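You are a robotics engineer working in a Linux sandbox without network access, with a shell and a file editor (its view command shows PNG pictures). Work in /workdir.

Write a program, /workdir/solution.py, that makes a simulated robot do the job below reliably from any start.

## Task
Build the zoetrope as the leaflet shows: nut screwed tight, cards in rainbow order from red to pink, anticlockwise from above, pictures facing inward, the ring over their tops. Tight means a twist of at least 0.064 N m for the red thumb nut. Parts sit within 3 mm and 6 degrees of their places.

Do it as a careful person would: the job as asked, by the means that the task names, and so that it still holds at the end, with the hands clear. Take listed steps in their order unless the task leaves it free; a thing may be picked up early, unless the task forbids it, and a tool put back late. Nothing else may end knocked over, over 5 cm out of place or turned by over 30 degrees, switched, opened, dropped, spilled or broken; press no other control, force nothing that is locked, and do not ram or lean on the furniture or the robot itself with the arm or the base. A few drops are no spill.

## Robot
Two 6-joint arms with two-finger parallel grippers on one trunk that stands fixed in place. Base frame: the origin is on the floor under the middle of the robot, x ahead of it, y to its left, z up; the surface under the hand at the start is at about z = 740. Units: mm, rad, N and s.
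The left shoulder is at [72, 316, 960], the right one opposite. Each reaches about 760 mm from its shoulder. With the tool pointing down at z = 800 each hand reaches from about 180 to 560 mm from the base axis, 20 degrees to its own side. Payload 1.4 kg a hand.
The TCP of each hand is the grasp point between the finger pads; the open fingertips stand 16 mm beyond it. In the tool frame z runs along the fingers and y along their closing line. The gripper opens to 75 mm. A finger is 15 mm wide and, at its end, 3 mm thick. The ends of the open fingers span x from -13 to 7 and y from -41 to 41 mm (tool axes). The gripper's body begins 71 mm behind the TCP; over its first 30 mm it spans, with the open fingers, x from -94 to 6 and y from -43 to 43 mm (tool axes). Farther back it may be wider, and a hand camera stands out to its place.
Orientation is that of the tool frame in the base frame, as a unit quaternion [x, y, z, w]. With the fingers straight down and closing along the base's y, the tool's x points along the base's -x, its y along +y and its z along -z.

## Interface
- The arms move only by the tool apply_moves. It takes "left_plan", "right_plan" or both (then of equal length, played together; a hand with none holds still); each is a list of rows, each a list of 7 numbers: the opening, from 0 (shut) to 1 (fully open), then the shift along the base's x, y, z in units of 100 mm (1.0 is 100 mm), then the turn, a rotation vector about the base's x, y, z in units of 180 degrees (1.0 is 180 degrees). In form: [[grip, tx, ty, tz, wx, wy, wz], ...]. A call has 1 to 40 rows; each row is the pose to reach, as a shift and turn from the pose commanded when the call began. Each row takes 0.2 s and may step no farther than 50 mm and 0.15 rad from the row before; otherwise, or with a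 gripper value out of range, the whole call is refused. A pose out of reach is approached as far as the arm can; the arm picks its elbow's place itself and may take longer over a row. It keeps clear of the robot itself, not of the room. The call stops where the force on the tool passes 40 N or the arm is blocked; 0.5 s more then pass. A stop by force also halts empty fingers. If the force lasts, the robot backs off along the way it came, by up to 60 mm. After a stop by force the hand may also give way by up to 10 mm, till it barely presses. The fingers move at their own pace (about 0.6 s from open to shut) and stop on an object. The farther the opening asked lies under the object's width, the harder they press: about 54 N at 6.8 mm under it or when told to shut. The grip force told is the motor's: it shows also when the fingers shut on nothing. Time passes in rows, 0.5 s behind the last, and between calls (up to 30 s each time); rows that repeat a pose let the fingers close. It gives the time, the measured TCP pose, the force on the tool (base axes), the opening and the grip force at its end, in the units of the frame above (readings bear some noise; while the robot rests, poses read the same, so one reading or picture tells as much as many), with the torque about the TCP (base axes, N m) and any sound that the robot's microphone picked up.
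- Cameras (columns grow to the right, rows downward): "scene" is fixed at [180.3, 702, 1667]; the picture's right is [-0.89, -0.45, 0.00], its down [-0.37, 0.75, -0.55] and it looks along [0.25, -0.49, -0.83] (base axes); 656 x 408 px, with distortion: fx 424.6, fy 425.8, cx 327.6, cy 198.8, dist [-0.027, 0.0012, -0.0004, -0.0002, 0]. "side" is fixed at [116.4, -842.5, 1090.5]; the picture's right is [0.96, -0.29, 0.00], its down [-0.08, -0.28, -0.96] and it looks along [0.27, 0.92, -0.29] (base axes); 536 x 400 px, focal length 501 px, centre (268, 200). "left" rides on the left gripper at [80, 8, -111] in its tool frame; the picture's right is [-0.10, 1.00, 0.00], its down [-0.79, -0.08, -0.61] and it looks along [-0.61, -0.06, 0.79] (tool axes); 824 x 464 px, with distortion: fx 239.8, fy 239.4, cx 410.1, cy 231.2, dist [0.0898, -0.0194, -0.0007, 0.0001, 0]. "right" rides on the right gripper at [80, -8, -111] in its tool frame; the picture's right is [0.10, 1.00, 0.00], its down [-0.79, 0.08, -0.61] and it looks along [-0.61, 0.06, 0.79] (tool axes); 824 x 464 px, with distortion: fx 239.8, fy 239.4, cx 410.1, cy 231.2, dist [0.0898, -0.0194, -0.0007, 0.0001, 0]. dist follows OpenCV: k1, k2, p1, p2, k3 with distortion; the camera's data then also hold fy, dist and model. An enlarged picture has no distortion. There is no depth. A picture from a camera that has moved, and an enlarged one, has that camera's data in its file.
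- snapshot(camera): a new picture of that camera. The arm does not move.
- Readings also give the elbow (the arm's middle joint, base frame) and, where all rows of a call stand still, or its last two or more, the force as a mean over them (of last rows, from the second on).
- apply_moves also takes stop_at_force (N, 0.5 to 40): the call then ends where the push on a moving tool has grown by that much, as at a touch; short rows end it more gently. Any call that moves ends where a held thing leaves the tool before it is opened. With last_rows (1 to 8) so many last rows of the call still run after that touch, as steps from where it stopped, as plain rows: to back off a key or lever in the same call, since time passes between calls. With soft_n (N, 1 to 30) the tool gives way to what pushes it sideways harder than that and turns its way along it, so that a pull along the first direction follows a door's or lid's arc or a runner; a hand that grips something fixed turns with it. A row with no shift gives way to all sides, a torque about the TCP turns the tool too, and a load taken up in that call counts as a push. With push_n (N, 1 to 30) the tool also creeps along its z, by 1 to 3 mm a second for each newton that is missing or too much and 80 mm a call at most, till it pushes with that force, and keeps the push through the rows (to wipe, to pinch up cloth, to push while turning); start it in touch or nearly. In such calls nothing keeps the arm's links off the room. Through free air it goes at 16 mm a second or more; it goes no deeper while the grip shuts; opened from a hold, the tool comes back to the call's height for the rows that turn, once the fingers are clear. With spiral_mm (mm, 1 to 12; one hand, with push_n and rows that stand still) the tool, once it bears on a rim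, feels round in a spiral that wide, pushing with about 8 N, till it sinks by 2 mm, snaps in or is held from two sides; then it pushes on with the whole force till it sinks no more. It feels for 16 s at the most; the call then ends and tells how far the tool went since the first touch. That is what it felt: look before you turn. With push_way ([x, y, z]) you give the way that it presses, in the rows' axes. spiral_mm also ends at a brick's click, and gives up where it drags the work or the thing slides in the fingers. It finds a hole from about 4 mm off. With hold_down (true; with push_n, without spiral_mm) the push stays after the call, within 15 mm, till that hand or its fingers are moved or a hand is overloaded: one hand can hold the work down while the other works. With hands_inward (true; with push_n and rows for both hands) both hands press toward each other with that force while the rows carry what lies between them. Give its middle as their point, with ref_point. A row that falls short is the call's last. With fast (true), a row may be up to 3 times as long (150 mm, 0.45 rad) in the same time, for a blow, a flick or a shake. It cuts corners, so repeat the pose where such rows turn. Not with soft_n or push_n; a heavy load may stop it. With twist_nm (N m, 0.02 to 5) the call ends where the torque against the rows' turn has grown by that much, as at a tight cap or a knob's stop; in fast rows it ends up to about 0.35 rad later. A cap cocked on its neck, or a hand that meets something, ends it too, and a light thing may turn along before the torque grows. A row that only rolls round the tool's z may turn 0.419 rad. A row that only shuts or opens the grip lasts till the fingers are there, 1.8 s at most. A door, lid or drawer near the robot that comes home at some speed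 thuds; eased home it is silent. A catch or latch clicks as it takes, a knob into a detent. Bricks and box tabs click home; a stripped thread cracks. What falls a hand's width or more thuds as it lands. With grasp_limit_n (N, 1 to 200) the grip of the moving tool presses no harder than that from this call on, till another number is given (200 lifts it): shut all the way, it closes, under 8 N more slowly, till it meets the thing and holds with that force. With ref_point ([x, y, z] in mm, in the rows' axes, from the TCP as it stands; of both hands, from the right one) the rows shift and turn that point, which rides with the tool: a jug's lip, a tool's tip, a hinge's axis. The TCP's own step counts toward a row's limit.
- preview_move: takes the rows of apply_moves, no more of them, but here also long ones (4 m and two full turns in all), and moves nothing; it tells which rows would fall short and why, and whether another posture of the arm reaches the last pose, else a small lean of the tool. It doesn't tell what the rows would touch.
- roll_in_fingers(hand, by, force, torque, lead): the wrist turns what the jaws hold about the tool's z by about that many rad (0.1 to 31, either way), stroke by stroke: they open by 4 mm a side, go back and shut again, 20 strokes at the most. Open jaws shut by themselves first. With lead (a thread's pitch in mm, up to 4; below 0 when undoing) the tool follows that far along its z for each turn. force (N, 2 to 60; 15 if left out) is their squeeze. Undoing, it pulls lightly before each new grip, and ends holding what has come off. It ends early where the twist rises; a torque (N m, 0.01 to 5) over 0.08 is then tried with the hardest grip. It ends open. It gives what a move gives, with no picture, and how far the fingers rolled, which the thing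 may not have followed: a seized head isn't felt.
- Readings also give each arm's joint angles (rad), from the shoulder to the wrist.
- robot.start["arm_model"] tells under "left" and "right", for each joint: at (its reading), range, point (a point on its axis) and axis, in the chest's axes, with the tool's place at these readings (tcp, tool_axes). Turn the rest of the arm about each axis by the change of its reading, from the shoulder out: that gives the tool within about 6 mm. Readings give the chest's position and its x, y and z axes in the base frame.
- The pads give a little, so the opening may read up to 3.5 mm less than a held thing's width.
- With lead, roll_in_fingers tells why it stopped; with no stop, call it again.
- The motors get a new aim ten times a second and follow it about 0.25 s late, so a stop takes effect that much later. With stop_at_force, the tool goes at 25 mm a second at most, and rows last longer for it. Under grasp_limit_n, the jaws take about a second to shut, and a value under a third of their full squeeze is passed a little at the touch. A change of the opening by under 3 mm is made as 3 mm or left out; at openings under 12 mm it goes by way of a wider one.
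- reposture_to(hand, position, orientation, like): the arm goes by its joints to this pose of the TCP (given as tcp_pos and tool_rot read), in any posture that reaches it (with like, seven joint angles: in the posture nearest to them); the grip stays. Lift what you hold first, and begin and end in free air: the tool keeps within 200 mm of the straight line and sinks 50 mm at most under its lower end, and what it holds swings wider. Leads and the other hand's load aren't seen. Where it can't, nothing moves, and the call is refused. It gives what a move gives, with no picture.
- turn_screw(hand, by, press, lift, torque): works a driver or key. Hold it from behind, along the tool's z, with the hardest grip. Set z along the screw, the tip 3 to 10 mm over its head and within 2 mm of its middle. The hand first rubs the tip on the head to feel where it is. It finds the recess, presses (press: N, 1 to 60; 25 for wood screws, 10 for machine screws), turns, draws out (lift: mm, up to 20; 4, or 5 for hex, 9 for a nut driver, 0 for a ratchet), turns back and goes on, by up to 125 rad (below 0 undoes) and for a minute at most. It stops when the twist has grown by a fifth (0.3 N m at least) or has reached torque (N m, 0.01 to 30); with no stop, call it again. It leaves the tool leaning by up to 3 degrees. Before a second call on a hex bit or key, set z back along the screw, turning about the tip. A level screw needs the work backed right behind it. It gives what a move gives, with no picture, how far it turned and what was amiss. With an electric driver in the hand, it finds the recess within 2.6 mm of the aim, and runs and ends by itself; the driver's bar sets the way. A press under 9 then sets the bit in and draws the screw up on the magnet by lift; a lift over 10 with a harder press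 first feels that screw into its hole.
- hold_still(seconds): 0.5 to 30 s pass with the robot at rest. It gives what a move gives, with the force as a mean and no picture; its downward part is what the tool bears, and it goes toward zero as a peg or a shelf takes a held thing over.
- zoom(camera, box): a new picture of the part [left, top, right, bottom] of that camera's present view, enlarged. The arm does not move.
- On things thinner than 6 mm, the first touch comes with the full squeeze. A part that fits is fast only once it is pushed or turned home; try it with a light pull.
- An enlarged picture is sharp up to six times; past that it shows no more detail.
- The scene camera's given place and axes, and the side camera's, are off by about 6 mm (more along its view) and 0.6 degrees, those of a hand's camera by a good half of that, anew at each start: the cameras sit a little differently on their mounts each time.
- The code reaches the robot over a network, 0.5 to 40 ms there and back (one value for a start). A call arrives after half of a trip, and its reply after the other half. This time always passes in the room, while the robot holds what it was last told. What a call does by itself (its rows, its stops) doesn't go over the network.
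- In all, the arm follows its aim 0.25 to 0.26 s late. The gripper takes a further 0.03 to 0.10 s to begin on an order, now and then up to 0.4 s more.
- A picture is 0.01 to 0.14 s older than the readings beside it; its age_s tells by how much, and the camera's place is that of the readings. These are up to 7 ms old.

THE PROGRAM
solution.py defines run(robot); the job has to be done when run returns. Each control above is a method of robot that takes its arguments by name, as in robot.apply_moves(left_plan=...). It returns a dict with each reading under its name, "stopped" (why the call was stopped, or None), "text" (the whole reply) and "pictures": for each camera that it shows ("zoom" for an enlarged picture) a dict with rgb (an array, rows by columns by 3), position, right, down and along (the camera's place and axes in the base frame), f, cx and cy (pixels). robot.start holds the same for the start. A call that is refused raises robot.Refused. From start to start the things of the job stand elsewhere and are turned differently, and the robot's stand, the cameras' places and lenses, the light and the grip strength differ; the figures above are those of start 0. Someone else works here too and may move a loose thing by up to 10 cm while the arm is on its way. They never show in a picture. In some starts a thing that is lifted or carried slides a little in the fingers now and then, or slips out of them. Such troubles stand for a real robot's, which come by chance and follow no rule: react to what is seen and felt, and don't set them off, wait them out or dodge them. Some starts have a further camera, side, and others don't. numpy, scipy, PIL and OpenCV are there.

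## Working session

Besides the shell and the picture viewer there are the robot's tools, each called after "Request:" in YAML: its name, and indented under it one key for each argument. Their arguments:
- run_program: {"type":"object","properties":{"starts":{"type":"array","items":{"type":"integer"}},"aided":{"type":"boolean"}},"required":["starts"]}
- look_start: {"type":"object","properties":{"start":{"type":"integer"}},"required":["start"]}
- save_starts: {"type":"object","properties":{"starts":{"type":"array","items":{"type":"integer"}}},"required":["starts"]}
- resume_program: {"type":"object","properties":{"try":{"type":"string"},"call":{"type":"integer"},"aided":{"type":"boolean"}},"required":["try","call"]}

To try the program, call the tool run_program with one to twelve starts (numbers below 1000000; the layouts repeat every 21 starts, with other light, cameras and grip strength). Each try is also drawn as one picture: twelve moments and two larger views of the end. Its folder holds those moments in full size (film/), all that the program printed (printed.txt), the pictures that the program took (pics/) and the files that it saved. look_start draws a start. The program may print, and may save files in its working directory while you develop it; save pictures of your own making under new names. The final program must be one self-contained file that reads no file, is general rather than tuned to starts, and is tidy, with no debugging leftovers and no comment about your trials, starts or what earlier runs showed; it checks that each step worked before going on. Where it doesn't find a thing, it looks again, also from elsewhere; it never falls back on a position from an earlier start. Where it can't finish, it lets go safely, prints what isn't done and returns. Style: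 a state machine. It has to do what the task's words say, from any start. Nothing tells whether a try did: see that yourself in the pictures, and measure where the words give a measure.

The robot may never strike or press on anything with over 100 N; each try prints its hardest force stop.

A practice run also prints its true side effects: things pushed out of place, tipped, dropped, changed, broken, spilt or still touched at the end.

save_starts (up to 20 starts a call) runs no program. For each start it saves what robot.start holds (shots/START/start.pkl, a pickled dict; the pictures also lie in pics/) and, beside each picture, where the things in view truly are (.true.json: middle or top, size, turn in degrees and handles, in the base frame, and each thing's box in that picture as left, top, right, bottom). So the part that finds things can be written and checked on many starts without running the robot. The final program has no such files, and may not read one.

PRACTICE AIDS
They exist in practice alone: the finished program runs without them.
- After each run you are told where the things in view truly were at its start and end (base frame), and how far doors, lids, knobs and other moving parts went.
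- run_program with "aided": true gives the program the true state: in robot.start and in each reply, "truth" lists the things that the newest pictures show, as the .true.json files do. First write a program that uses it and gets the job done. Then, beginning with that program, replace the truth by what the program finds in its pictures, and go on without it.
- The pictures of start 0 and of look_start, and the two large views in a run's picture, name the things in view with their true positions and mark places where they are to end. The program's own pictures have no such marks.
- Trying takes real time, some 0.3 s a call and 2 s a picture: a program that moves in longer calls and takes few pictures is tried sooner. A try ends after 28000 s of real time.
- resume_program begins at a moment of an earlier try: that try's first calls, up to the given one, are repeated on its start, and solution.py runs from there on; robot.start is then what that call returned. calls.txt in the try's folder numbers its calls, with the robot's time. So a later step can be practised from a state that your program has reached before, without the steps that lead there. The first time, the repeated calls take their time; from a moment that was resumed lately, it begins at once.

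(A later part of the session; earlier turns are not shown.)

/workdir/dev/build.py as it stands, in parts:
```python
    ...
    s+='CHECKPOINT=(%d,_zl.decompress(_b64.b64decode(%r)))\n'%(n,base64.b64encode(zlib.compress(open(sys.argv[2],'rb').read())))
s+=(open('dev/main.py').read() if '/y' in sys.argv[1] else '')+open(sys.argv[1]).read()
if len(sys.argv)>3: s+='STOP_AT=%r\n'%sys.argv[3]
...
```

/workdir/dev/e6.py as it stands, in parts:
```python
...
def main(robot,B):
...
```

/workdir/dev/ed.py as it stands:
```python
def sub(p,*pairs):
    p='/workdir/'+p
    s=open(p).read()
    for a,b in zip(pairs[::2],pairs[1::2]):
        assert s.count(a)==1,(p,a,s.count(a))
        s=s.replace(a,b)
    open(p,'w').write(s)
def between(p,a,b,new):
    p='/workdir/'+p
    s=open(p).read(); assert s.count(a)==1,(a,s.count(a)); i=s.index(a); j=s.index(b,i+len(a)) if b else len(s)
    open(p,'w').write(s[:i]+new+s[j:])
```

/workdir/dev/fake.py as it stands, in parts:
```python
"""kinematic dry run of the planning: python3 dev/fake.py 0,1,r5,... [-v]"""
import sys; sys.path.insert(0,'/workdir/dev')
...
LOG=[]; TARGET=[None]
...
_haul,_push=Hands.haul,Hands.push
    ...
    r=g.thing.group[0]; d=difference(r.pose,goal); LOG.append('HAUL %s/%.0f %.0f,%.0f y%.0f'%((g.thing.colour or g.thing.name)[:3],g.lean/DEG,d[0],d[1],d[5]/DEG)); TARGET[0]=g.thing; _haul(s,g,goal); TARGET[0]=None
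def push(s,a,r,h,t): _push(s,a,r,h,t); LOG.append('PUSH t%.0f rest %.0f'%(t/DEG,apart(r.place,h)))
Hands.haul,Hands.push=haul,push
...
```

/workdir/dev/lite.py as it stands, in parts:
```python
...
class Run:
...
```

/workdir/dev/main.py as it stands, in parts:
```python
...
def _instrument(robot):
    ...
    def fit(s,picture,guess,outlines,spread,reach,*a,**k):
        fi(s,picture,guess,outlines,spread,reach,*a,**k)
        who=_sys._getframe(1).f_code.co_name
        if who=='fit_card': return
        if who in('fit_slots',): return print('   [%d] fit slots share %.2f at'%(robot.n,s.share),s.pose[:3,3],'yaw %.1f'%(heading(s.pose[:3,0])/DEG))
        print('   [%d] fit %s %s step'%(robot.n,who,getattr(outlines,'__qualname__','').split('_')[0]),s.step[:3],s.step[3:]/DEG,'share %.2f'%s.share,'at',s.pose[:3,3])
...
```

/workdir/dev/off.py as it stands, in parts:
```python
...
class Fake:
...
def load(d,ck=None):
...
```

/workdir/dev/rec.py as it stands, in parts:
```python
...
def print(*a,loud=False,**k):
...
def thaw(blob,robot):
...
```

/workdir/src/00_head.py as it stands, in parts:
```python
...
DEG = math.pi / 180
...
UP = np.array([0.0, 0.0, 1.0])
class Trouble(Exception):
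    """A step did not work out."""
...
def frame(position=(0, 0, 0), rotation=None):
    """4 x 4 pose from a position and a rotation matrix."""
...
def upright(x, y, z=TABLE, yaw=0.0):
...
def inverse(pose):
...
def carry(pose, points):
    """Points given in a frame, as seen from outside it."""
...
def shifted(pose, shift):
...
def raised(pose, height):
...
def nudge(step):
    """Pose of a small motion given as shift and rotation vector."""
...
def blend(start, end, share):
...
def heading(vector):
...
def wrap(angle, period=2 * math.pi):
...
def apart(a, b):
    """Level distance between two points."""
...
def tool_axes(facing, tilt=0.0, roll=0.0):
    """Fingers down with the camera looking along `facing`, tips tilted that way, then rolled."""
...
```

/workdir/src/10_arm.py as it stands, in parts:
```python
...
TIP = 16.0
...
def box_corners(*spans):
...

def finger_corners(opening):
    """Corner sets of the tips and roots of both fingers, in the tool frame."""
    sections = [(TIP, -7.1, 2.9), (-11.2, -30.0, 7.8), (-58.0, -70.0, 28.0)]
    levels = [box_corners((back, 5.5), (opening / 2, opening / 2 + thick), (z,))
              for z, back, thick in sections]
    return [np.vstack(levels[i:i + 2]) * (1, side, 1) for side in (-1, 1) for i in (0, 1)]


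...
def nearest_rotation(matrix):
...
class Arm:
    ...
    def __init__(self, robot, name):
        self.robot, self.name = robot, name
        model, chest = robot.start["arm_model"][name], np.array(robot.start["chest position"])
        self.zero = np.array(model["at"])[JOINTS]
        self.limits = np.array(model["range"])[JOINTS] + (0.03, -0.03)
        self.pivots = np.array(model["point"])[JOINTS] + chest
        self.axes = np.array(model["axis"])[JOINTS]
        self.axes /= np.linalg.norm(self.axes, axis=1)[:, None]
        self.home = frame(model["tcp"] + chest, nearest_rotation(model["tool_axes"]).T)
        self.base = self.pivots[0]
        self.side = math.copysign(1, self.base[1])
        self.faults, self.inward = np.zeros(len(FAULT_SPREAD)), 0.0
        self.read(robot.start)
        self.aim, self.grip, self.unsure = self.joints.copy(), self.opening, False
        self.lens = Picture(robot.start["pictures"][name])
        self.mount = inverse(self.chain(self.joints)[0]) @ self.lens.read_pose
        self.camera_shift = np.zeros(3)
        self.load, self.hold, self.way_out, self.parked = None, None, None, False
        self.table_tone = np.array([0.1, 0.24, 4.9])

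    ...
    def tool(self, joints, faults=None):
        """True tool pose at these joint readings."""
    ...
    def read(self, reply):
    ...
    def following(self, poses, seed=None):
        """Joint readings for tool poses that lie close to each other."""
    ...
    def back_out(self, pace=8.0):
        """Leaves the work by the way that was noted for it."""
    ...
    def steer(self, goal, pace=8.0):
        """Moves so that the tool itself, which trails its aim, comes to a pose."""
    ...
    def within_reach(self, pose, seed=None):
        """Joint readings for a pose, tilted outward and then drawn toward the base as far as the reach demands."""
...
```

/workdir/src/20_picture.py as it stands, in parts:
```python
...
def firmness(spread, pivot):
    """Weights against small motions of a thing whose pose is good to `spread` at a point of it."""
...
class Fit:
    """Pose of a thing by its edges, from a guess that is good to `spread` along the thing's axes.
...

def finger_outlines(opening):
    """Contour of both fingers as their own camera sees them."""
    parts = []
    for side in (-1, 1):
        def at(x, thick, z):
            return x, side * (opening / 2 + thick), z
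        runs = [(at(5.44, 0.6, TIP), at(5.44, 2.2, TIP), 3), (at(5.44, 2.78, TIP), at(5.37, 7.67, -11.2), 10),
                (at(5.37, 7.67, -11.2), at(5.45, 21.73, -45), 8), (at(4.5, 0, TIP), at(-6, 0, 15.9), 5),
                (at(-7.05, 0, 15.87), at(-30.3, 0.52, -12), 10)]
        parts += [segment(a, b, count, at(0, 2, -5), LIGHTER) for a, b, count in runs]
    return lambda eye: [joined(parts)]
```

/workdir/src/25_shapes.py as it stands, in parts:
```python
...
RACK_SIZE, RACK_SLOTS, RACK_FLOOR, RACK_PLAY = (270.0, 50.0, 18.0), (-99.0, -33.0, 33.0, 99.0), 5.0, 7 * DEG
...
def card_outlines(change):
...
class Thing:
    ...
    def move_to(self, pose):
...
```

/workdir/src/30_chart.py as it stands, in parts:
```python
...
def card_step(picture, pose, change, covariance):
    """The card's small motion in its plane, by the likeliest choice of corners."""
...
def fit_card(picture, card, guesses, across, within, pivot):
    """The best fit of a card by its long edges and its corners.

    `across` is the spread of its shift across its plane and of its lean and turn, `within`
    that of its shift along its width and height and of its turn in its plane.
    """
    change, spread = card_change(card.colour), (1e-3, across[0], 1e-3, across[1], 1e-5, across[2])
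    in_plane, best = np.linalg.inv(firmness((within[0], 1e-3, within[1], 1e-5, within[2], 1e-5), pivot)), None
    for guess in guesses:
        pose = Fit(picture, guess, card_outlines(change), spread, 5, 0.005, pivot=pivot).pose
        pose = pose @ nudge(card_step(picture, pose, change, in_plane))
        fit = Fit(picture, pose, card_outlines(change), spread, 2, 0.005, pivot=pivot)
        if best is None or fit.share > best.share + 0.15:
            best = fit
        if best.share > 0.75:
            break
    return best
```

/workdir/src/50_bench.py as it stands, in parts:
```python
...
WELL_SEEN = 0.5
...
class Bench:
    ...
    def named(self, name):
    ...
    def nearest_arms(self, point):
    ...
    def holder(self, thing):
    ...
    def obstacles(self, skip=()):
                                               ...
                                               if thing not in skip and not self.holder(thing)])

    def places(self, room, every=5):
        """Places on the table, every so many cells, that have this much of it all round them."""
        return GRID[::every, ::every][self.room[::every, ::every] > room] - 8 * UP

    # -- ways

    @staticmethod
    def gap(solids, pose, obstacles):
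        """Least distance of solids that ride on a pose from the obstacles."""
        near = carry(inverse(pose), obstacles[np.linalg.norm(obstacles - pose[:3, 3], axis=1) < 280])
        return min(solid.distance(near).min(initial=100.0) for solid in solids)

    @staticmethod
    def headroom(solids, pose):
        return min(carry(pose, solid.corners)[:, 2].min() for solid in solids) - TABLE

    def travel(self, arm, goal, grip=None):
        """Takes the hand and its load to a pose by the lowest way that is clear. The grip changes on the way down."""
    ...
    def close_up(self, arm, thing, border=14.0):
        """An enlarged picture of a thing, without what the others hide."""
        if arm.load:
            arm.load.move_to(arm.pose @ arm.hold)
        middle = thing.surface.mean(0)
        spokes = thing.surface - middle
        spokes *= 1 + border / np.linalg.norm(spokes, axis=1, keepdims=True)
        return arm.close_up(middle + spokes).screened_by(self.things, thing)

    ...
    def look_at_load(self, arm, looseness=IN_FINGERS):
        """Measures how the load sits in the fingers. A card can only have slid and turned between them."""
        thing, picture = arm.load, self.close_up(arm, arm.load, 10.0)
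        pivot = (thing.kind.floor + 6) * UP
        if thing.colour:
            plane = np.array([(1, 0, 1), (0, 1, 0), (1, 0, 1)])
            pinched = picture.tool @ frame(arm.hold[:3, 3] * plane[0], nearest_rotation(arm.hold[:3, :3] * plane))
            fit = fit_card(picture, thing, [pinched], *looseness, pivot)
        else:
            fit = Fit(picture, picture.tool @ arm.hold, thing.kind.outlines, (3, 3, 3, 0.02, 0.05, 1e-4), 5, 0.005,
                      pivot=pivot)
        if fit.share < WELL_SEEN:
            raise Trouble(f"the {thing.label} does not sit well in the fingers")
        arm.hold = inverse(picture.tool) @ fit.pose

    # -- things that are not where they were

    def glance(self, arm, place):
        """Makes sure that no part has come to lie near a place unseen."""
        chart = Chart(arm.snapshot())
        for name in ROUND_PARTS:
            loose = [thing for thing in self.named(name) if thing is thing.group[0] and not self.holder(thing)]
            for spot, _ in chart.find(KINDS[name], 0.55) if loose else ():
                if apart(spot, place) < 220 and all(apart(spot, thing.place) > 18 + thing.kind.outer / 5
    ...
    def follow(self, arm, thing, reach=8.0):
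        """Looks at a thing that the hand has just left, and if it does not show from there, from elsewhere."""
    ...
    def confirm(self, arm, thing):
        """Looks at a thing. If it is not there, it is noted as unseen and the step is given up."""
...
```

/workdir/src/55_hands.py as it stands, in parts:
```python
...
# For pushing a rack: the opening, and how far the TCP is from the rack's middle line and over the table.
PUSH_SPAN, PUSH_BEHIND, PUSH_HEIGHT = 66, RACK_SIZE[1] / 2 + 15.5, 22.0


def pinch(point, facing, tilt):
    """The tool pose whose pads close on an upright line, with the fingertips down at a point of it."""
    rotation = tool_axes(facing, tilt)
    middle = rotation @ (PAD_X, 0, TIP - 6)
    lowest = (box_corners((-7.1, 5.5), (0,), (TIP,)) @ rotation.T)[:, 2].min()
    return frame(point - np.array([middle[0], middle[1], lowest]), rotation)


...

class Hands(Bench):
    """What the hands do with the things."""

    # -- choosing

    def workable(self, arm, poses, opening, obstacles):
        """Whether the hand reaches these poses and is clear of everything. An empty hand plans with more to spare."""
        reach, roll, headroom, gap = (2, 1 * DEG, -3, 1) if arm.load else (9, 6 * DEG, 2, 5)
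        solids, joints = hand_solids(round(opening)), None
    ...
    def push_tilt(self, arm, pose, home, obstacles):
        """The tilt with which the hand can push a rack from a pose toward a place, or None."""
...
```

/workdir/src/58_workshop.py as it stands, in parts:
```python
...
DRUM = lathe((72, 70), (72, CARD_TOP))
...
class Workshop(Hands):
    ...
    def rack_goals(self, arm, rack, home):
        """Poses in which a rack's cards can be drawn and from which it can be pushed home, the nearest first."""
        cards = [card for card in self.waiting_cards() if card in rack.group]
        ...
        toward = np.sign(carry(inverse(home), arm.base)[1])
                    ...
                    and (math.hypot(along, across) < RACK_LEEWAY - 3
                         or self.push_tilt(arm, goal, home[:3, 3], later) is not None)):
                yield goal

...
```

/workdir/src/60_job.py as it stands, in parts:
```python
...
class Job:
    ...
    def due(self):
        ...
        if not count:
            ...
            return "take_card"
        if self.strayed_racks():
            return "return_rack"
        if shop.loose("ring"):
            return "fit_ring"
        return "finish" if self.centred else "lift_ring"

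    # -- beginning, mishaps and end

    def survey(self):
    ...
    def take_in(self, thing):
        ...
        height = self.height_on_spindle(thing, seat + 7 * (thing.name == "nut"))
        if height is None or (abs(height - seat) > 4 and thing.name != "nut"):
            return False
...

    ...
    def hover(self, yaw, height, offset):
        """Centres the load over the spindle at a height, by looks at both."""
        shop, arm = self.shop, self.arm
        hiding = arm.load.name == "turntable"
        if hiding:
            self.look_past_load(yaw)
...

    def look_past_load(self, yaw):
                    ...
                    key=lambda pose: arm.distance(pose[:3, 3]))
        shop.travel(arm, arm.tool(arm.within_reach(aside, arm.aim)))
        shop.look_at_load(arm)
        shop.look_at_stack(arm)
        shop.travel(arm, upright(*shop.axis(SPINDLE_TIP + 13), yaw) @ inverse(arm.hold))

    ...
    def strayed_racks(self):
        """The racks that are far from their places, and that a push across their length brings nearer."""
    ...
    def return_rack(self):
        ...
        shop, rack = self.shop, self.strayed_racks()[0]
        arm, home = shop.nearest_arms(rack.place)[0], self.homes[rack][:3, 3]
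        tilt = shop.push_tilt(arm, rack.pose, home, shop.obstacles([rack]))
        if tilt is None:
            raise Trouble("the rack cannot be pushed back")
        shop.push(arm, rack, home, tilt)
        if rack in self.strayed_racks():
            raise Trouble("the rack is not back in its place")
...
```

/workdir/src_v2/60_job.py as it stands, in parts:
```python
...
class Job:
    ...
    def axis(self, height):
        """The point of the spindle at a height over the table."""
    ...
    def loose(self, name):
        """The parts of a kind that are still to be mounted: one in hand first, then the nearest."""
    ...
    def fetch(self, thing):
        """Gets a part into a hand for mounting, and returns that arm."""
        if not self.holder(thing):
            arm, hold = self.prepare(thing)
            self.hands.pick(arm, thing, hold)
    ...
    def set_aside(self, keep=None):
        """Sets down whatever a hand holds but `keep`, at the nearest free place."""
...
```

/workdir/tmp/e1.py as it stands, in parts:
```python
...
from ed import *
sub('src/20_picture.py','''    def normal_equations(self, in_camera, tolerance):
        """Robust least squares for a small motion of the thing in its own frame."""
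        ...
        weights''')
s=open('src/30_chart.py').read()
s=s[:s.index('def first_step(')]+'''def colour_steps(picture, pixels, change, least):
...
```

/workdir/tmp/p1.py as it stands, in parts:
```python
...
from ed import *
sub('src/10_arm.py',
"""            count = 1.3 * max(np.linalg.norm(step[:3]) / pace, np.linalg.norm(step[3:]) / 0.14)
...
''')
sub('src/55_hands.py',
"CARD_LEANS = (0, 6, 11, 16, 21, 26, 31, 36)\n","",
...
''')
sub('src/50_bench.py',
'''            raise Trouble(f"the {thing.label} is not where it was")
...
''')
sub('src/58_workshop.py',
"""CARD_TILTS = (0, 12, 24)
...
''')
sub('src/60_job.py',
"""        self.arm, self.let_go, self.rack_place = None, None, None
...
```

View /workdir/runs/048_start80/film.png

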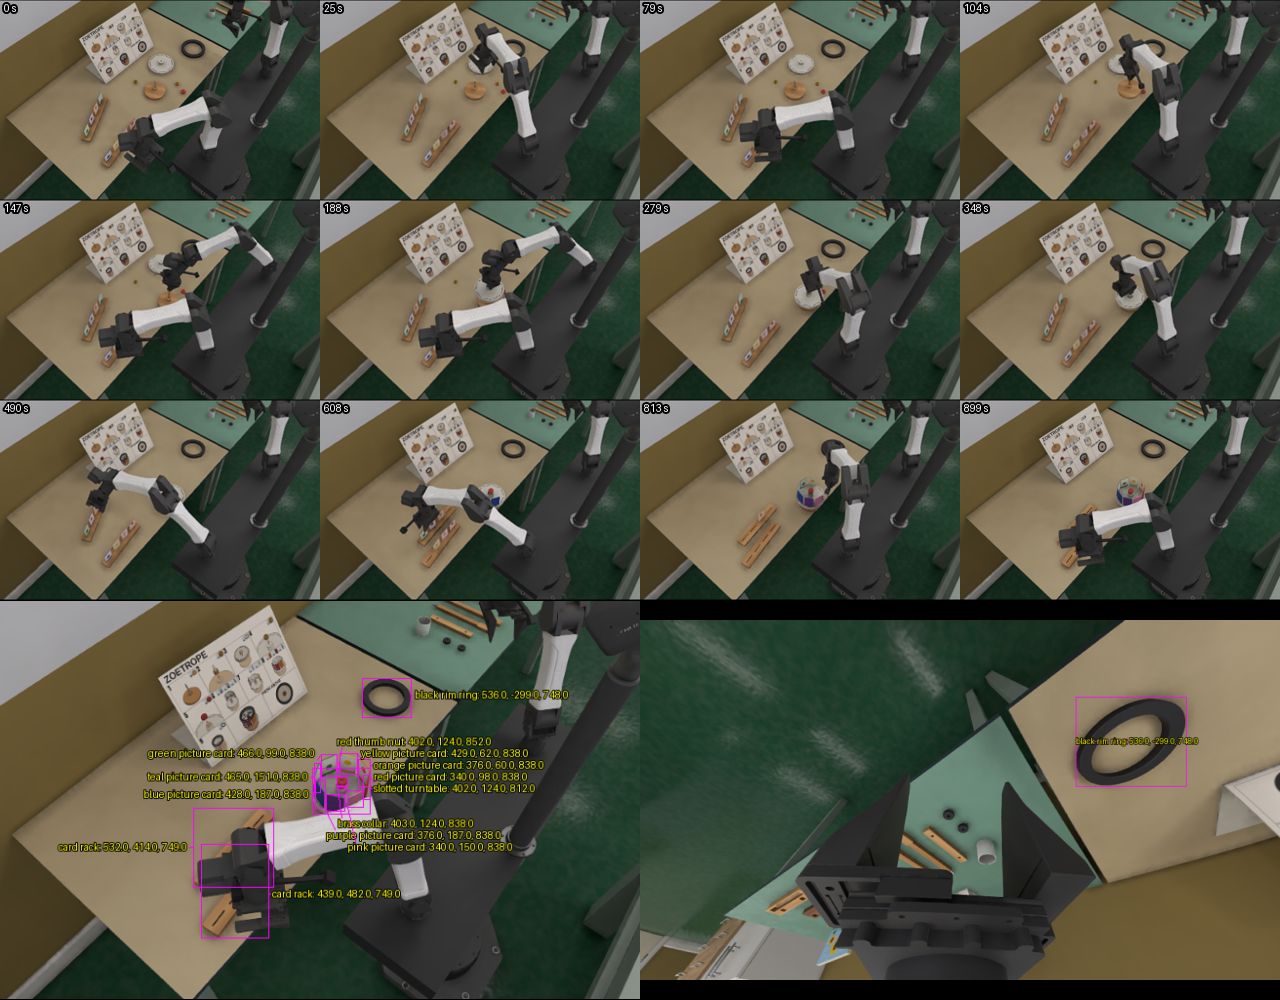

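```bash
cd /workdir; cp -r src src_v8; python3 - <<'E'
import sys; sys.path.insert(0,'dev')
from ed import *
# best of several fits
sub('src/20_picture.py','''def finger_outlines(opening):''','''def best_fit(fits):
    """Of fits from ever less likely guesses, the first good one, or else one that is clearly the best."""
    best = None
    for fit in fits:
        if best is None or fit.share > best.share + 0.15:
            best = fit
        if best.share > 0.75:
            break
    return best


def finger_outlines(opening):''')
between('src/30_chart.py','''    in_plane, best = np.linalg.inv(''','','''    in_plane = np.linalg.inv(firmness((within[0], 1e-3, within[1], 1e-5, within[2], 1e-5), pivot))

    def fitted(guess):
        pose = Fit(picture, guess, card_outlines(change), spread, 5, 0.005, pivot=pivot).pose
        pose = pose @ nudge(card_step(picture, pose, change, in_plane))
        return Fit(picture, pose, card_outlines(change), spread, 2, 0.005, pivot=pivot)

    return best_fit(map(fitted, guesses))
''')
sub('src/10_arm.py','''        self.load, self.hold, self.way_out, self.parked = None, None, None, False
''','''        self.load, self.hold, self.firm, self.way_out, self.parked = None, None, True, None, False
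''')
sub('src/50_bench.py','''        if arm.load:
            arm.load.move_to(arm.pose @ arm.hold)
        middle =''','''        for holder in self.arms:
            if holder.load:
                holder.load.move_to(holder.pose @ holder.hold)
        middle =''')
between('src/50_bench.py','''        thing, picture = arm.load, self.close_up(arm, arm.load, 10.0)
''','''    # -- things that are not where they were''','''        thing, picture, kind = arm.load, self.close_up(arm, arm.load, 10.0), arm.load.kind
        pivot, depth, arm.firm = (kind.floor + 6) * UP, kind.height - kind.floor, False
        if thing.colour:
            plane = np.array([(1, 0, 1), (0, 1, 0), (1, 0, 1)])
            pinched = picture.tool @ frame(arm.hold[:3, 3] * plane[0], nearest_rotation(arm.hold[:3, :3] * plane))
            fit = fit_card(picture, thing, [pinched], *looseness, pivot)
        else:
            fit = best_fit(Fit(picture, raised(picture.tool @ arm.hold, -slide), kind.outlines,
                               (3, 3, 3, 0.02, 0.05, 1e-4), 5, 0.005, pivot=pivot) for slide in np.arange(0, depth, 6))
        if fit.share < WELL_SEEN:
            raise Trouble(f"the {thing.label} does not sit well in the fingers")
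        arm.hold = inverse(picture.tool) @ fit.pose
        arm.firm = thing.colour or carry(inverse(arm.hold), FINGERTIPS)[:, 2].min() < kind.floor + depth / 2
        if not arm.firm:
            raise Trouble(f"the {thing.label} has slid in the fingers")

''')
sub('src/10_arm.py','''def finger_corners(opening):''','''FINGERTIPS = box_corners((-7.1, 5.5), (0,), (TIP,))


def finger_corners(opening):''')
sub('src/55_hands.py','''    lowest = (box_corners((-7.1, 5.5), (0,), (TIP,)) @ rotation.T)[:, 2].min()
''','''    lowest = (FINGERTIPS @ rotation.T)[:, 2].min()
''')
sub('src/58_workshop.py','''        """Gets a part into a hand for mounting, and returns that arm."""
        self.set_aside(thing)
''','''        """Gets a part firmly into a hand for mounting, and returns that arm."""
        self.set_aside(thing if self.holder(thing) and self.holder(thing).firm else None)
''','''                         or self.push_tilt(arm, goal, home[:3, 3], later) is not None)):''','''                         or any(self.pushes(arm, goal, home, later, PUSH_PLAYS[:1])))):''')
sub('src/60_job.py','''        shop, arm = self.shop, self.arm
        aside = min(''','''        shop, arm = self.shop, self.arm
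        shop.look_at_load(arm)
        aside = min(''','''        shop.travel(arm, arm.tool(arm.within_reach(aside, arm.aim)))
        shop.look_at_load(arm)
''','''        shop.travel(arm, arm.tool(arm.within_reach(aside, arm.aim)))
''','abs(height - seat) > 4 and','abs(height - seat) > 7 and',
'''        if self.strayed_racks():
            return "return_rack"
        if shop.loose("ring"):
            return "fit_ring"
        return "finish" if self.centred else "lift_ring"
''','''        if shop.loose("ring"):
            return "return_rack" if self.strayed_racks() and self.setbacks < 3 else "fit_ring"
        if not self.centred:
            return "lift_ring"
        return "return_rack" if self.strayed_racks() else "finish"
''','''        arm, home = shop.nearest_arms(rack.place)[0], self.homes[rack][:3, 3]
        tilt = shop.push_tilt(arm, rack.pose, home, shop.obstacles([rack]))
        if tilt is None:
            raise Trouble("the rack cannot be pushed back")
        shop.push(arm, rack, home, tilt)
''','''        arm = shop.nearest_arms(rack.place)[0]
        push = next(shop.pushes(arm, rack.pose, self.homes[rack], shop.obstacles([rack]), PUSH_PLAYS), None)
        if push is None:
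            raise Trouble("the rack cannot be pushed back")
        shop.push(arm, rack, push)
''')
sub('src/55_hands.py','''PUSH_SPAN, PUSH_BEHIND, PUSH_HEIGHT = 66, RACK_SIZE[1] / 2 + 15.5, 22.0
''','''PUSH_SPAN, PUSH_BEHIND, PUSH_HEIGHT = 66, RACK_SIZE[1] / 2 + 15.5, 22.0
PUSH_TILTS, PUSH_PLAYS = (20, 30, 37, 10), (8, 5, 2)
''','''class Hands(Bench):''','''class Push:
    """A way to push a rack toward a place, round a bend. The open fingertips come down `play` behind it."""

    def __init__(self, place, bend, tilt=0.0, play=0.0):
        self.place, self.bend, self.tilt, self.play = place, bend, tilt, play

    def course(self, pose):
        """The rack's poses on its way from a pose. It always moves across its length."""
        length = carry(inverse(pose @ upright(0, 0, 0, self.bend / 2)), self.place)[1]
        return [pose @ upright(0, 0, 0, share * self.bend / 2) @ upright(0, share * length, 0, share * self.bend / 2)
                for share in np.linspace(0, 1, 3 + int(abs(length) / 4))]

    def stations(self, pose):
        """The tool's poses over its start, at it, along the course, and clear of the rack."""
        course, way = self.course(pose), np.sign(carry(inverse(pose), self.place)[1])
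        touch = frame((0, -way * PUSH_BEHIND, PUSH_HEIGHT), tool_axes(way * math.pi / 2, self.tilt))
        back = shifted(touch, (0, -way * self.play, 0))
        return [raised(pose @ back, 30), pose @ back, *(rack @ touch for rack in course), raised(course[-1] @ back, 30)]


class Hands(Bench):''')
between('src/55_hands.py','''    @staticmethod
    def push_poses(''','','''    def pushes(self, arm, pose, home, obstacles, plays):
        """The workable ways to push a rack from a pose toward its home, first those that also turn it back."""
        place, most = home[:3, 3], apart(pose[:3, 3], home[:3, 3]) / RACK_SIZE[0]
        yaw = np.clip(wrap(heading(home[:3, 0]) - heading(pose[:3, 0])), -most, most)
        misses = {bend: apart(Push(place, bend).course(pose)[-1][:3, 3], place) for bend in (yaw, yaw / 2, 0.0)}
        for play, bend, tilt in itertools.product(plays, misses, PUSH_TILTS):
            push = Push(place, bend, tilt * DEG, play)
            poses = push.stations(pose)
            if misses[bend] <= max(25, misses[0.0]) and self.workable(arm, poses[:1] + poses[1:-2:8] + poses[-2:],
                                                                      PUSH_SPAN, obstacles):
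                yield push

    def push(self, arm, rack, push):
        self.travel(arm, push.stations(rack.pose)[0], PUSH_SPAN)
        self.confirm(arm, rack)
        arm.way_out, start, *course, clear = push.stations(rack.pose)
        arm.steer(arm.way_out)
        arm.steer(start)
        if arm.held_up > 6:
            raise Trouble("the fingers came down on something at the rack")
        arm.play(arm.following([blend(start, course[0], 0.5)] + course + course[-1:]))
        rack.move_to(push.course(rack.pose)[-1])
        arm.way_out = clear
        arm.back_out()
        self.follow(arm, rack, 12.0)
''')
sub('dev/fake.py','''def push(s,a,r,h,t): _push(s,a,r,h,t); LOG.append('PUSH t%.0f rest %.0f'%(t/DEG,apart(r.place,h)))''','''def push(s,a,r,p): _push(s,a,r,p); LOG.append('PUSH t%.0f bend %.0f play %d rest %.0f'%(p.tilt/DEG,p.bend/DEG,p.play,apart(r.place,p.place)))''')
sub('dev/main.py',"if who=='fit_card': return","if who in('fit_card','fitted'): return\n        if who=='<genexpr>': who='look_at_load'")
E
grep -n "def thaw" -A14 dev/rec.py; grep -h "push(\|look rack" -A0 runs/04[2-7]*/trace.txt | grep -A2 "push(" | cut -c1-130 | head -40
```

```text
51:def thaw(blob,robot):
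52-    memo={}; C=_classes()
53-    def go(t):
54-        if t[0]=='#robot': return robot
55-        if t[0]=='#kind': return KINDS[t[1]]
56-        if t[0]=='#ref': return memo[t[1]]
57-        if t[0]=='#obj':
58-            o=memo[t[1]]=C[t[2]].__new__(C[t[2]])
59-            for k,v in t[3].items(): setattr(o,k,go(v))
60-            if t[2]=='Arm' and 'inward' not in t[3]: o.note_pitch(); o.limits[2,0]=0.06
61-            return o
62-        if t[0]=='#seq': return {'list':list,'tuple':tuple,'set':set}[t[1]](go(v) for v in t[2])
63-        if t[0]=='#dict': return {go(k):go(v) for k,v in t[1]}
64-        return t[1]
65-    return go(_pk.loads(blob))
 [709 t=896] push(left, rack, [665.26 444.29 740.  ], 0.52)
   [713] fit look rack step [ 0.26 -5.62 -2.49] [0.43 0.07 0.12] share 0.83 at [557.79 412.98 737.51]
   [718] fit look rack step [ 2.19  2.82 -0.62] [0.51 0.1  0.05] share 1.00 at [664.17 422.84 739.38]
--
 [683 t=920] push(left, rack, [691.68 269.15 740.  ], 0.52)
   [687] fit look rack step [-3.14 -5.28 -2.27] [ 0.43  0.18 -0.06] share 1.00 at [575.77 292.79 737.73]
   [692] fit look rack step [ 2.15  2.07 -1.92] [0.47 0.17 0.48] share 1.00 at [689.67 295.6  738.08]
--
 [621 t=820] push(left, rack, [605.5  315.73 740.  ], 0.35)
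   [625] fit look rack step [ 1.46 -3.72 -2.49] [0.3  0.02 0.16] share 0.72 at [560.19 332.53 737.51]
   [630] fit look rack step [ 0.67  8.45 -1.88] [0.3  0.05 0.19] share 0.76 at [597.98 331.3  738.12]
```

```bash
cd /workdir; python3 - <<'E'
import sys; sys.path.insert(0,'dev')
from ed import *
sub('src/50_bench.py','''        arm.firm = thing.colour or carry(inverse(arm.hold), FINGERTIPS)[:, 2].min() < kind.floor + depth / 2
        if not arm.firm:
''','''        arm.firm = carry(inverse(arm.hold), FINGERTIPS)[:, 2].min() < kind.floor + depth / 2
        if not arm.firm and not thing.colour:
''')
sub('src/55_hands.py','''        rack.move_to(push.course(rack.pose)[-1])
''','''        rack.move_to(push.course(rack.pose)[-3])
''')
sub('dev/rec.py',"""            return o
        if t[0]=='#seq': return {""","""            if t[2]=='Arm' and 'firm' not in t[3]: o.firm=True
            return o
        if t[0]=='#seq': return {""")
E
cat > tmp/t80.py <<'E'
import sys; sys.path.insert(0,'/workdir/dev')
from lite import *
np.set_printoptions(precision=2,suppress=True)
R=Run('048_start80')
for ck in (339,628):
    job=thaw(open(R.d+'/ck_%04d.pkl'%ck,'rb').read(),Fake(R.st)); shop=job.shop
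    rack,home=list(job.homes.items())[0]; arm=shop.arms[0]
    obs=np.vstack([shop.obstacles([rack] + shop.named("card")), DRUM + shop.axis(0)])
    for p in shop.pushes(arm,rack.pose,home,obs,PUSH_PLAYS):
        e=p.course(rack.pose)[-1]; print(ck,p.bend/DEG,p.tilt/DEG,p.play,apart(e[:3,3],home[:3,3]),heading(e[:3,0])/DEG)
E
python3 tmp/t80.py; (timeout 550 python3 -u dev/fake.py 17,11,2 | cut -c1-330 &  timeout 550 python3 -u dev/fake.py 4,7,12 | cut -c1-330; wait)
```

```text
339 20.160001877022275 29.999999999999996 8 14.820791106582814 113.3803800769944
339 20.160001877022275 37.0 8 14.820791106582814 113.3803800769944
339 10.080000938511137 29.999999999999996 8 25.710181282605156 103.30035831717568
339 10.080000938511137 37.0 8 25.710181282605156 103.30035831717568
339 0.0 29.999999999999996 8 36.4007598137914 93.22033251866235
339 0.0 37.0 8 36.4007598137914 93.22033251866235
339 20.160001877022275 29.999999999999996 5 14.820791106582814 113.3803800769944
339 20.160001877022275 37.0 5 14.820791106582814 113.3803800769944
339 10.080000938511137 29.999999999999996 5 25.710181282605156 103.30035831717568
339 10.080000938511137 37.0 5 25.710181282605156 103.30035831717568
339 0.0 29.999999999999996 5 36.4007598137914 93.22033251866235
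339 0.0 37.0 5 36.4007598137914 93.22033251866235
339 20.160001877022275 29.999999999999996 2 14.820791106582814 113.3803800769944
339 20.160001877022275 37.0 2 14.820791106582814 113.3803800769944
339 10.080000938511137 29.999999999999996 2 25.710181282605156 103.30035831717568
339 10.080000938511137 37.0 2 25.710181282605156 103.30035831717568
339 0.0 29.999999999999996 2 36.4007598137914 93.22033251866235
339 0.0 37.0 2 36.4007598137914 93.22033251866235
628 21.313318436631523 29.999999999999996 5 18.51316071677127 113.38028835421792
628 21.313318436631523 37.0 5 18.51316071677127 113.38028835421792
628 10.656659218315761 29.999999999999996 5 30.289693725905277 102.72366151288581
628 10.656659218315761 37.0 5 30.289693725905277 102.72366151288581
628 0.0 29.999999999999996 5 41.804445764763535 92.06701595905308
628 0.0 37.0 5 41.804445764763535 92.06701595905308
628 21.313318436631523 29.999999999999996 2 18.51316071677127 113.38028835421792
628 21.313318436631523 37.0 2 18.51316071677127 113.38028835421792
628 10.656659218315761 29.999999999999996 2 30.289693725905277 102.72366151288581
628 10.656659218315761 37.0 2 30.289693725905277 102.72366151288581
628 0.0 29.999999999999996 2 41.804445764763535 92.06701595905308
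628 0.0 37.0 2 41.804445764763535 92.06701595905308
4 OK 40s cpu, 270 calls 688s: Lstat10>420,64 Rcolt20 Rnutt10>405,-65 Rturt38>615,-125 Rturt30 Lcolt20 Lnut HAUL ora/8 -36,1 y0 Lblu Lteat24 Lgre/3 Lyelt12 Lpurt24 Lpin Lredt12 SPIN 45 Lorat12/3 PUSH t20 bend -0 play 8 rest 7 Rrin
7 OK 48s cpu, 279 calls 718s: Lstat10>414,70 Lcol Lnutt20>525,115 Lturt44>630,175 Lturt30 Rcolt38>600,-65 Rcolt30 Lnut HAUL ora/8 -41,-10 y-14 Lblut12 Ltea Lgret24/3 Lyel SPIN 150 Lpur Lpin Lred Lora PUSH t20 bend 9 play 8 rest 8 Rrin
12 OK 30s cpu, 251 calls 637s: Lstat30>372,46 Lcol Rturt20 Rcolt38>585,-35 Rcolt30 Lnut HAUL ora/0 -7,-9 y0 Lblu Ltea Lgret24/3 Lyel Lpurt24 SPIN 45 Lpin Lred Lora Rrin
17 OK 90s cpu, 267 calls 693s: Lstat10>420,124 Rcolt30 Rturt30 Lcolt38>615,145 Lcolt30 Lnut HAUL ora/24 -108,-37 y-7 Lblu Lteat24 Lgre Lyel Lpur Lpin Lred SPIN 45 Lorat12 PUSH t30 bend 7 play 8 rest 10 Rrin>465,-125 Lrin
11 OK 223s cpu, 324 calls 851s: Lsta>468,154 Lcolt20 DRAG turntable 30 t55 Lturt52>570,25 Lturt30 Lcolt20 DRAG nut 75 t60 Rnutt38>465,-20 Lnut HAUL tur/0 0,-84 y-0 HAUL gre/20 -125,-15 y-14 Lblu Lteat24/3 Lgret24/3 SPIN -75 Lyelt24 Lpurt12 Lpin Lred SPIN -30 Lora/3 PUSH t30 bend 14 play 8 rest 16 Rrin>495,-110 Lrint30>585,520 Lr
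2 OK 24s cpu, 251 calls 633s: Lstat20>372,34 Lcol Lnut>390,160 Rturt20 Lcol Lnut HAUL ora/4 -18,-1 y0 Lblu Lteat12 Lgre/3 Lyelt12 Lpurt24 Lpin Lredt12 SPIN -30 Lorat12 Rrin
```

```bash
cd /workdir; python3 dev/build.py dev/main.py runs/048_start27/ck_0127.pkl start_nut
```

```text
2881 lines
```

Request:
resume_program:
  try: "048_start27"
  call: 127

```text
start 27: the program ran to its end; ended at 302 s after 110 calls; force stops 0; side effects: none; picture: runs/049_start27/film.png
truly, at the start (base frame, mm): spindle stand middle [521.0, 53.0, 797.0], turned -99.0 degrees; brass collar middle [383.0, 201.0, 746.0], turned 81.0 degrees; brass collar middle [676.0, -275.0, 746.0], turned 158.0 degrees; slotted turntable middle [559.0, -115.0, 760.0], turned -89.0 degrees; red picture card middle [464.0, 314.0, 788.0], turned 108.0 degrees; orange picture card middle [561.0, 323.0, 788.0], turned 94.0 degrees; yellow picture card middle [424.0, 440.0, 788.0], turned 108.0 degrees; green picture card middle [551.0, 455.0, 788.0], turned 94.0 degrees; teal picture card middle [566.0, 258.0, 788.0], turned 94.0 degrees; blue picture card middle [404.0, 503.0, 788.0], turned 108.0 degrees; purple picture card middle [556.0, 389.0, 788.0], turned 94.0 degrees; pink picture card middle [444.0, 377.0, 788.0], turned 108.0 degrees; black rim ring middle [475.0, -351.0, 748.0], turned 4.0 degrees; red thumb nut middle [415.0, 77.0, 747.0], turned -90.0 degrees; card rack middle [435.0, 409.0, 749.0], turned -72.0 degrees; card rack middle [560.0, 356.0, 749.0], turned -86.0 degrees
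truly, at the end (base frame, mm): spindle stand middle [420.0, 66.0, 797.0], turned -105.0 degrees; brass collar middle [420.0, 67.0, 786.0], turned 65.0 degrees; brass collar middle [421.0, 66.0, 838.0], turned -158.0 degrees; slotted turntable middle [420.0, 66.0, 812.0], turned -64.0 degrees; red picture card middle [464.0, 314.0, 788.0], turned 108.0 degrees; orange picture card middle [561.0, 323.0, 788.0], turned 94.0 degrees; yellow picture card middle [424.0, 440.0, 788.0], turned 108.0 degrees; green picture card middle [551.0, 455.0, 788.0], turned 94.0 degrees; teal picture card middle [566.0, 258.0, 788.0], turned 94.0 degrees; blue picture card middle [404.0, 503.0, 788.0], turned 108.0 degrees; purple picture card middle [556.0, 389.0, 788.0], turned 94.0 degrees; pink picture card middle [444.0, 377.0, 788.0], turned 108.0 degrees; black rim ring middle [475.0, -351.0, 748.0], turned 4.0 degrees; red thumb nut middle [476.0, 170.0, 747.0], turned -94.0 degrees; card rack middle [435.0, 409.0, 749.0], turned -72.0 degrees; card rack middle [560.0, 356.0, 749.0], turned -86.0 degrees
mount_turntable: the turntable has slid in the fingers
```

```bash
cd /workdir; cut -c1-160 runs/049_start27/trace.txt | head -60;  python3 dev/build.py dev/main.py runs/048_start80/ck_0628.pkl
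```

```text
 [127 t=0] pick(right turntable tilt20 lean0)
   [132] fit look turntable step [ 1.42 -2.13  1.18] [-0.11  0.15 -0.  ] share 1.00 at [ 556.09 -109.77  741.18]
   [138] fit look_at_load turntable step [  1.05  -0.15 -11.48] [-0.06 -0.34 -0.  ] share 1.00 at [ 554.11 -110.25  749.99]
!! TROUBLE at call 138
mount_turntable: the turntable has slid in the fingers
== checkpoint 140 t=203 next: mount_turntable (cpu 0)
 [140 t=203] put(right, [ 555. -110.  740.])
   [142] fit look_at_load turntable step [ 0.04 -0.01 -0.07] [-0.   -0.03 -0.  ] share 1.00 at [ 552.92 -111.49  756.96]
   [146] fit look turntable step [-1.04  0.74  2.05] [-0.04  0.08 -0.  ] share 1.00 at [ 553.41 -109.25  742.05]
 [146 t=210] pick(right turntable tilt20 lean0)
   [149] fit look turntable step [-0.33 -0.38  1.07] [-0.03  0.17 -0.  ] share 1.00 at [ 553.23 -109.72  741.07]
   [156] fit look_at_load turntable step [ 0.26 -0.15 -0.04] [-0.09  0.28  0.  ] share 1.00 at [ 554.26 -108.75  764.32]
 [157 t=225] hover(0.81, 120.0, [0 0])
   [158] fit look_at_load turntable step [-0.    0.06 -0.  ] [ 0.01 -0.03 -0.  ] share 0.90 at [412.51  67.51 864.09]
   [160] fit look stand step [ 1.96 -1.    0.71] [ 0.24 -0.02  0.  ] share 0.98 at [415.64  68.25 740.71]
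   [162] fit look_at_load turntable step [ 0.03 -0.02 -0.01] [ 0.05 -0.03 -0.  ] share 0.93 at [415.35  64.96 867.03]
   [163] fit peek stand step [-2.1   1.21 -0.16] [ 0. -0. -0.] share 0.90 at [414.55  70.41 740.55]
   [165] fit look_at_load turntable step [ 0.02 -0.   -0.01] [ 0.   -0.02  0.  ] share 0.93 at [413.84  69.4  860.85]
   [166] fit peek stand step [-0.6   0.32 -0.13] [ 0. -0. -0.] share 0.89 at [414.22  71.01 740.42]
   [170] fit look_at_load turntable step [-0.   -0.    0.01] [ 0.01  0.01 -0.  ] share 0.93 at [414.49  70.13 860.1 ]
   [171] fit peek stand step [ 1.8  -0.36 -0.17] [ 0. -0. -0.] share 0.89 at [415.53  69.73 740.25]
   [175] fit look_at_load turntable step [-0.01  0.01  0.  ] [-0.01  0.01 -0.  ] share 0.90 at [414.81  67.64 858.82]
   [176] fit peek stand step [ 0.52  0.12 -0.12] [ 0. -0. -0.] share 0.92 at [416.03  69.54 740.13]
   [179] fit look_at_load turntable step [ 0.01 -0.02  0.  ] [ 0. -0.  0.] share 0.93 at [415.81  69.12 860.73]
   [180] fit peek stand step [-1.   -0.98 -0.18] [ 0. -0.  0.] share 0.86 at [414.66  69.27 739.94]
  [183] hover -> None lag [-1.47 -0.63 -0.16]
  [188] let_down -> True lag [-1.9   0.68 -0.64]
== checkpoint 190 t=249 next: check_part (cpu 2)
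   [191] fit height_on_spindle turntable step [-0.15  0.42  1.28] [0.05 0.13 0.  ] share 1.00 at [414.35  69.52 793.22]
  [191] take_in -> True lag [-0.13 -0.11 -1.56]
== checkpoint 191 t=249 next: mount_collar (cpu 0)
 [191 t=249] bring(collar)
 [191 t=249] pick(right collar tilt38 lean0)
   [195] fit look collar step [ 2.51 -1.18 -0.15] [-0.07  0.13 -0.  ] share 1.00 at [ 677.95 -266.37  739.85]
   [202] fit look_at_load collar step [-0.51 -0.1   0.52] [-0.01  0.45 -0.  ] share 1.00 at [ 674.46 -267.17  760.06]
 [202 t=268] put(right, [ 645. -260.  740.])
   [204] fit look_at_load collar step [-0.02 -0.01  0.01] [-0.02  0.01 -0.  ] share 1.00 at [ 642.84 -259.62  755.97]
   [208] fit look collar step [-0.14 -0.17  0.07] [-0.05  0.24 -0.  ] share 1.00 at [ 645.17 -260.6   740.07]
 [208 t=275] pick(right collar tilt30 lean0)
   [211] fit look collar step [-1.08  0.5   0.63] [ 0.02  0.1  -0.  ] share 1.00 at [ 644.06 -260.18  740.63]
   [217] fit look_at_load collar step [-0.97 -0.16 -0.08] [-0.73  1.26  0.  ] share 1.00 at [ 641.18 -261.11  761.63]
 [218 t=291] hover(0.81, 120.0, [0 0])
   [219] fit look_at_load collar step [ 0.46  0.04 -0.18] [-0.16 -0.11 -0.  ] share 1.00 at [413.24  68.77 868.73]
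   [220] fit look turntable step [ 1.25 -0.05 -0.07] [-0.06  0.27  0.  ] share 1.00 at [415.68  68.55 791.93]
   [220] fit slots share 1.00 at [415.76  68.57 791.65] yaw -17.6
   [224] fit look_at_load collar step [-0.85 -0.01  0.38] [0.3  0.53 0.  ] share 1.00 at [415.5   66.86 859.48]
   [225] fit look turntable step [-0.37  0.63  0.38] [-0.02  0.32  0.  ] share 1.00 at [415.26  69.3  792.38]
   [225] fit slots share 1.00 at [415.31  69.33 792.04] yaw -17.5
   [229] fit look_at_load collar step [ 0.04 -0.02 -0.02] [-0.05 -0.01  0.  ] share 1.00 at [415.73  68.88 859.79]
   [230] fit look turntable step [-0.01  0.08  0.1 ] [0.   0.27 0.  ] share 1.00 at [414.97  69.47 792.1 ]
   [230] fit slots share 1.00 at [415.04  69.49 791.79] yaw -17.5
  [230] hover -> None lag [-1.11 -1.01 -1.07]
  [233] let_down -> True lag [-1.1  -0.5   1.58]
== checkpoint 235 t=302 next: check_part (cpu 7)
   [236] fit look turntable step [ 0.25 -0.05  0.16] [0.03 0.24 0.  ] share 1.00 at [414.92  69.41 792.16]
   [236] fit slots share 1.00 at [414.98  69.46 791.92] yaw -17.5
   [237] fit height_on_spindle collar step [-0.01  0.18 -0.56] [0.01 0.01 0.  ] share 1.00 at [415.19  69.62 831.36]
  [237] take_in -> True lag [-0.46  0.07 -0.13]
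== checkpoint 237 t=302 next: start_nut (cpu 0)
2880 lines
```

```bash
cd /workdir; python3 dev/build.py dev/main.py
```

```text
2879 lines
```

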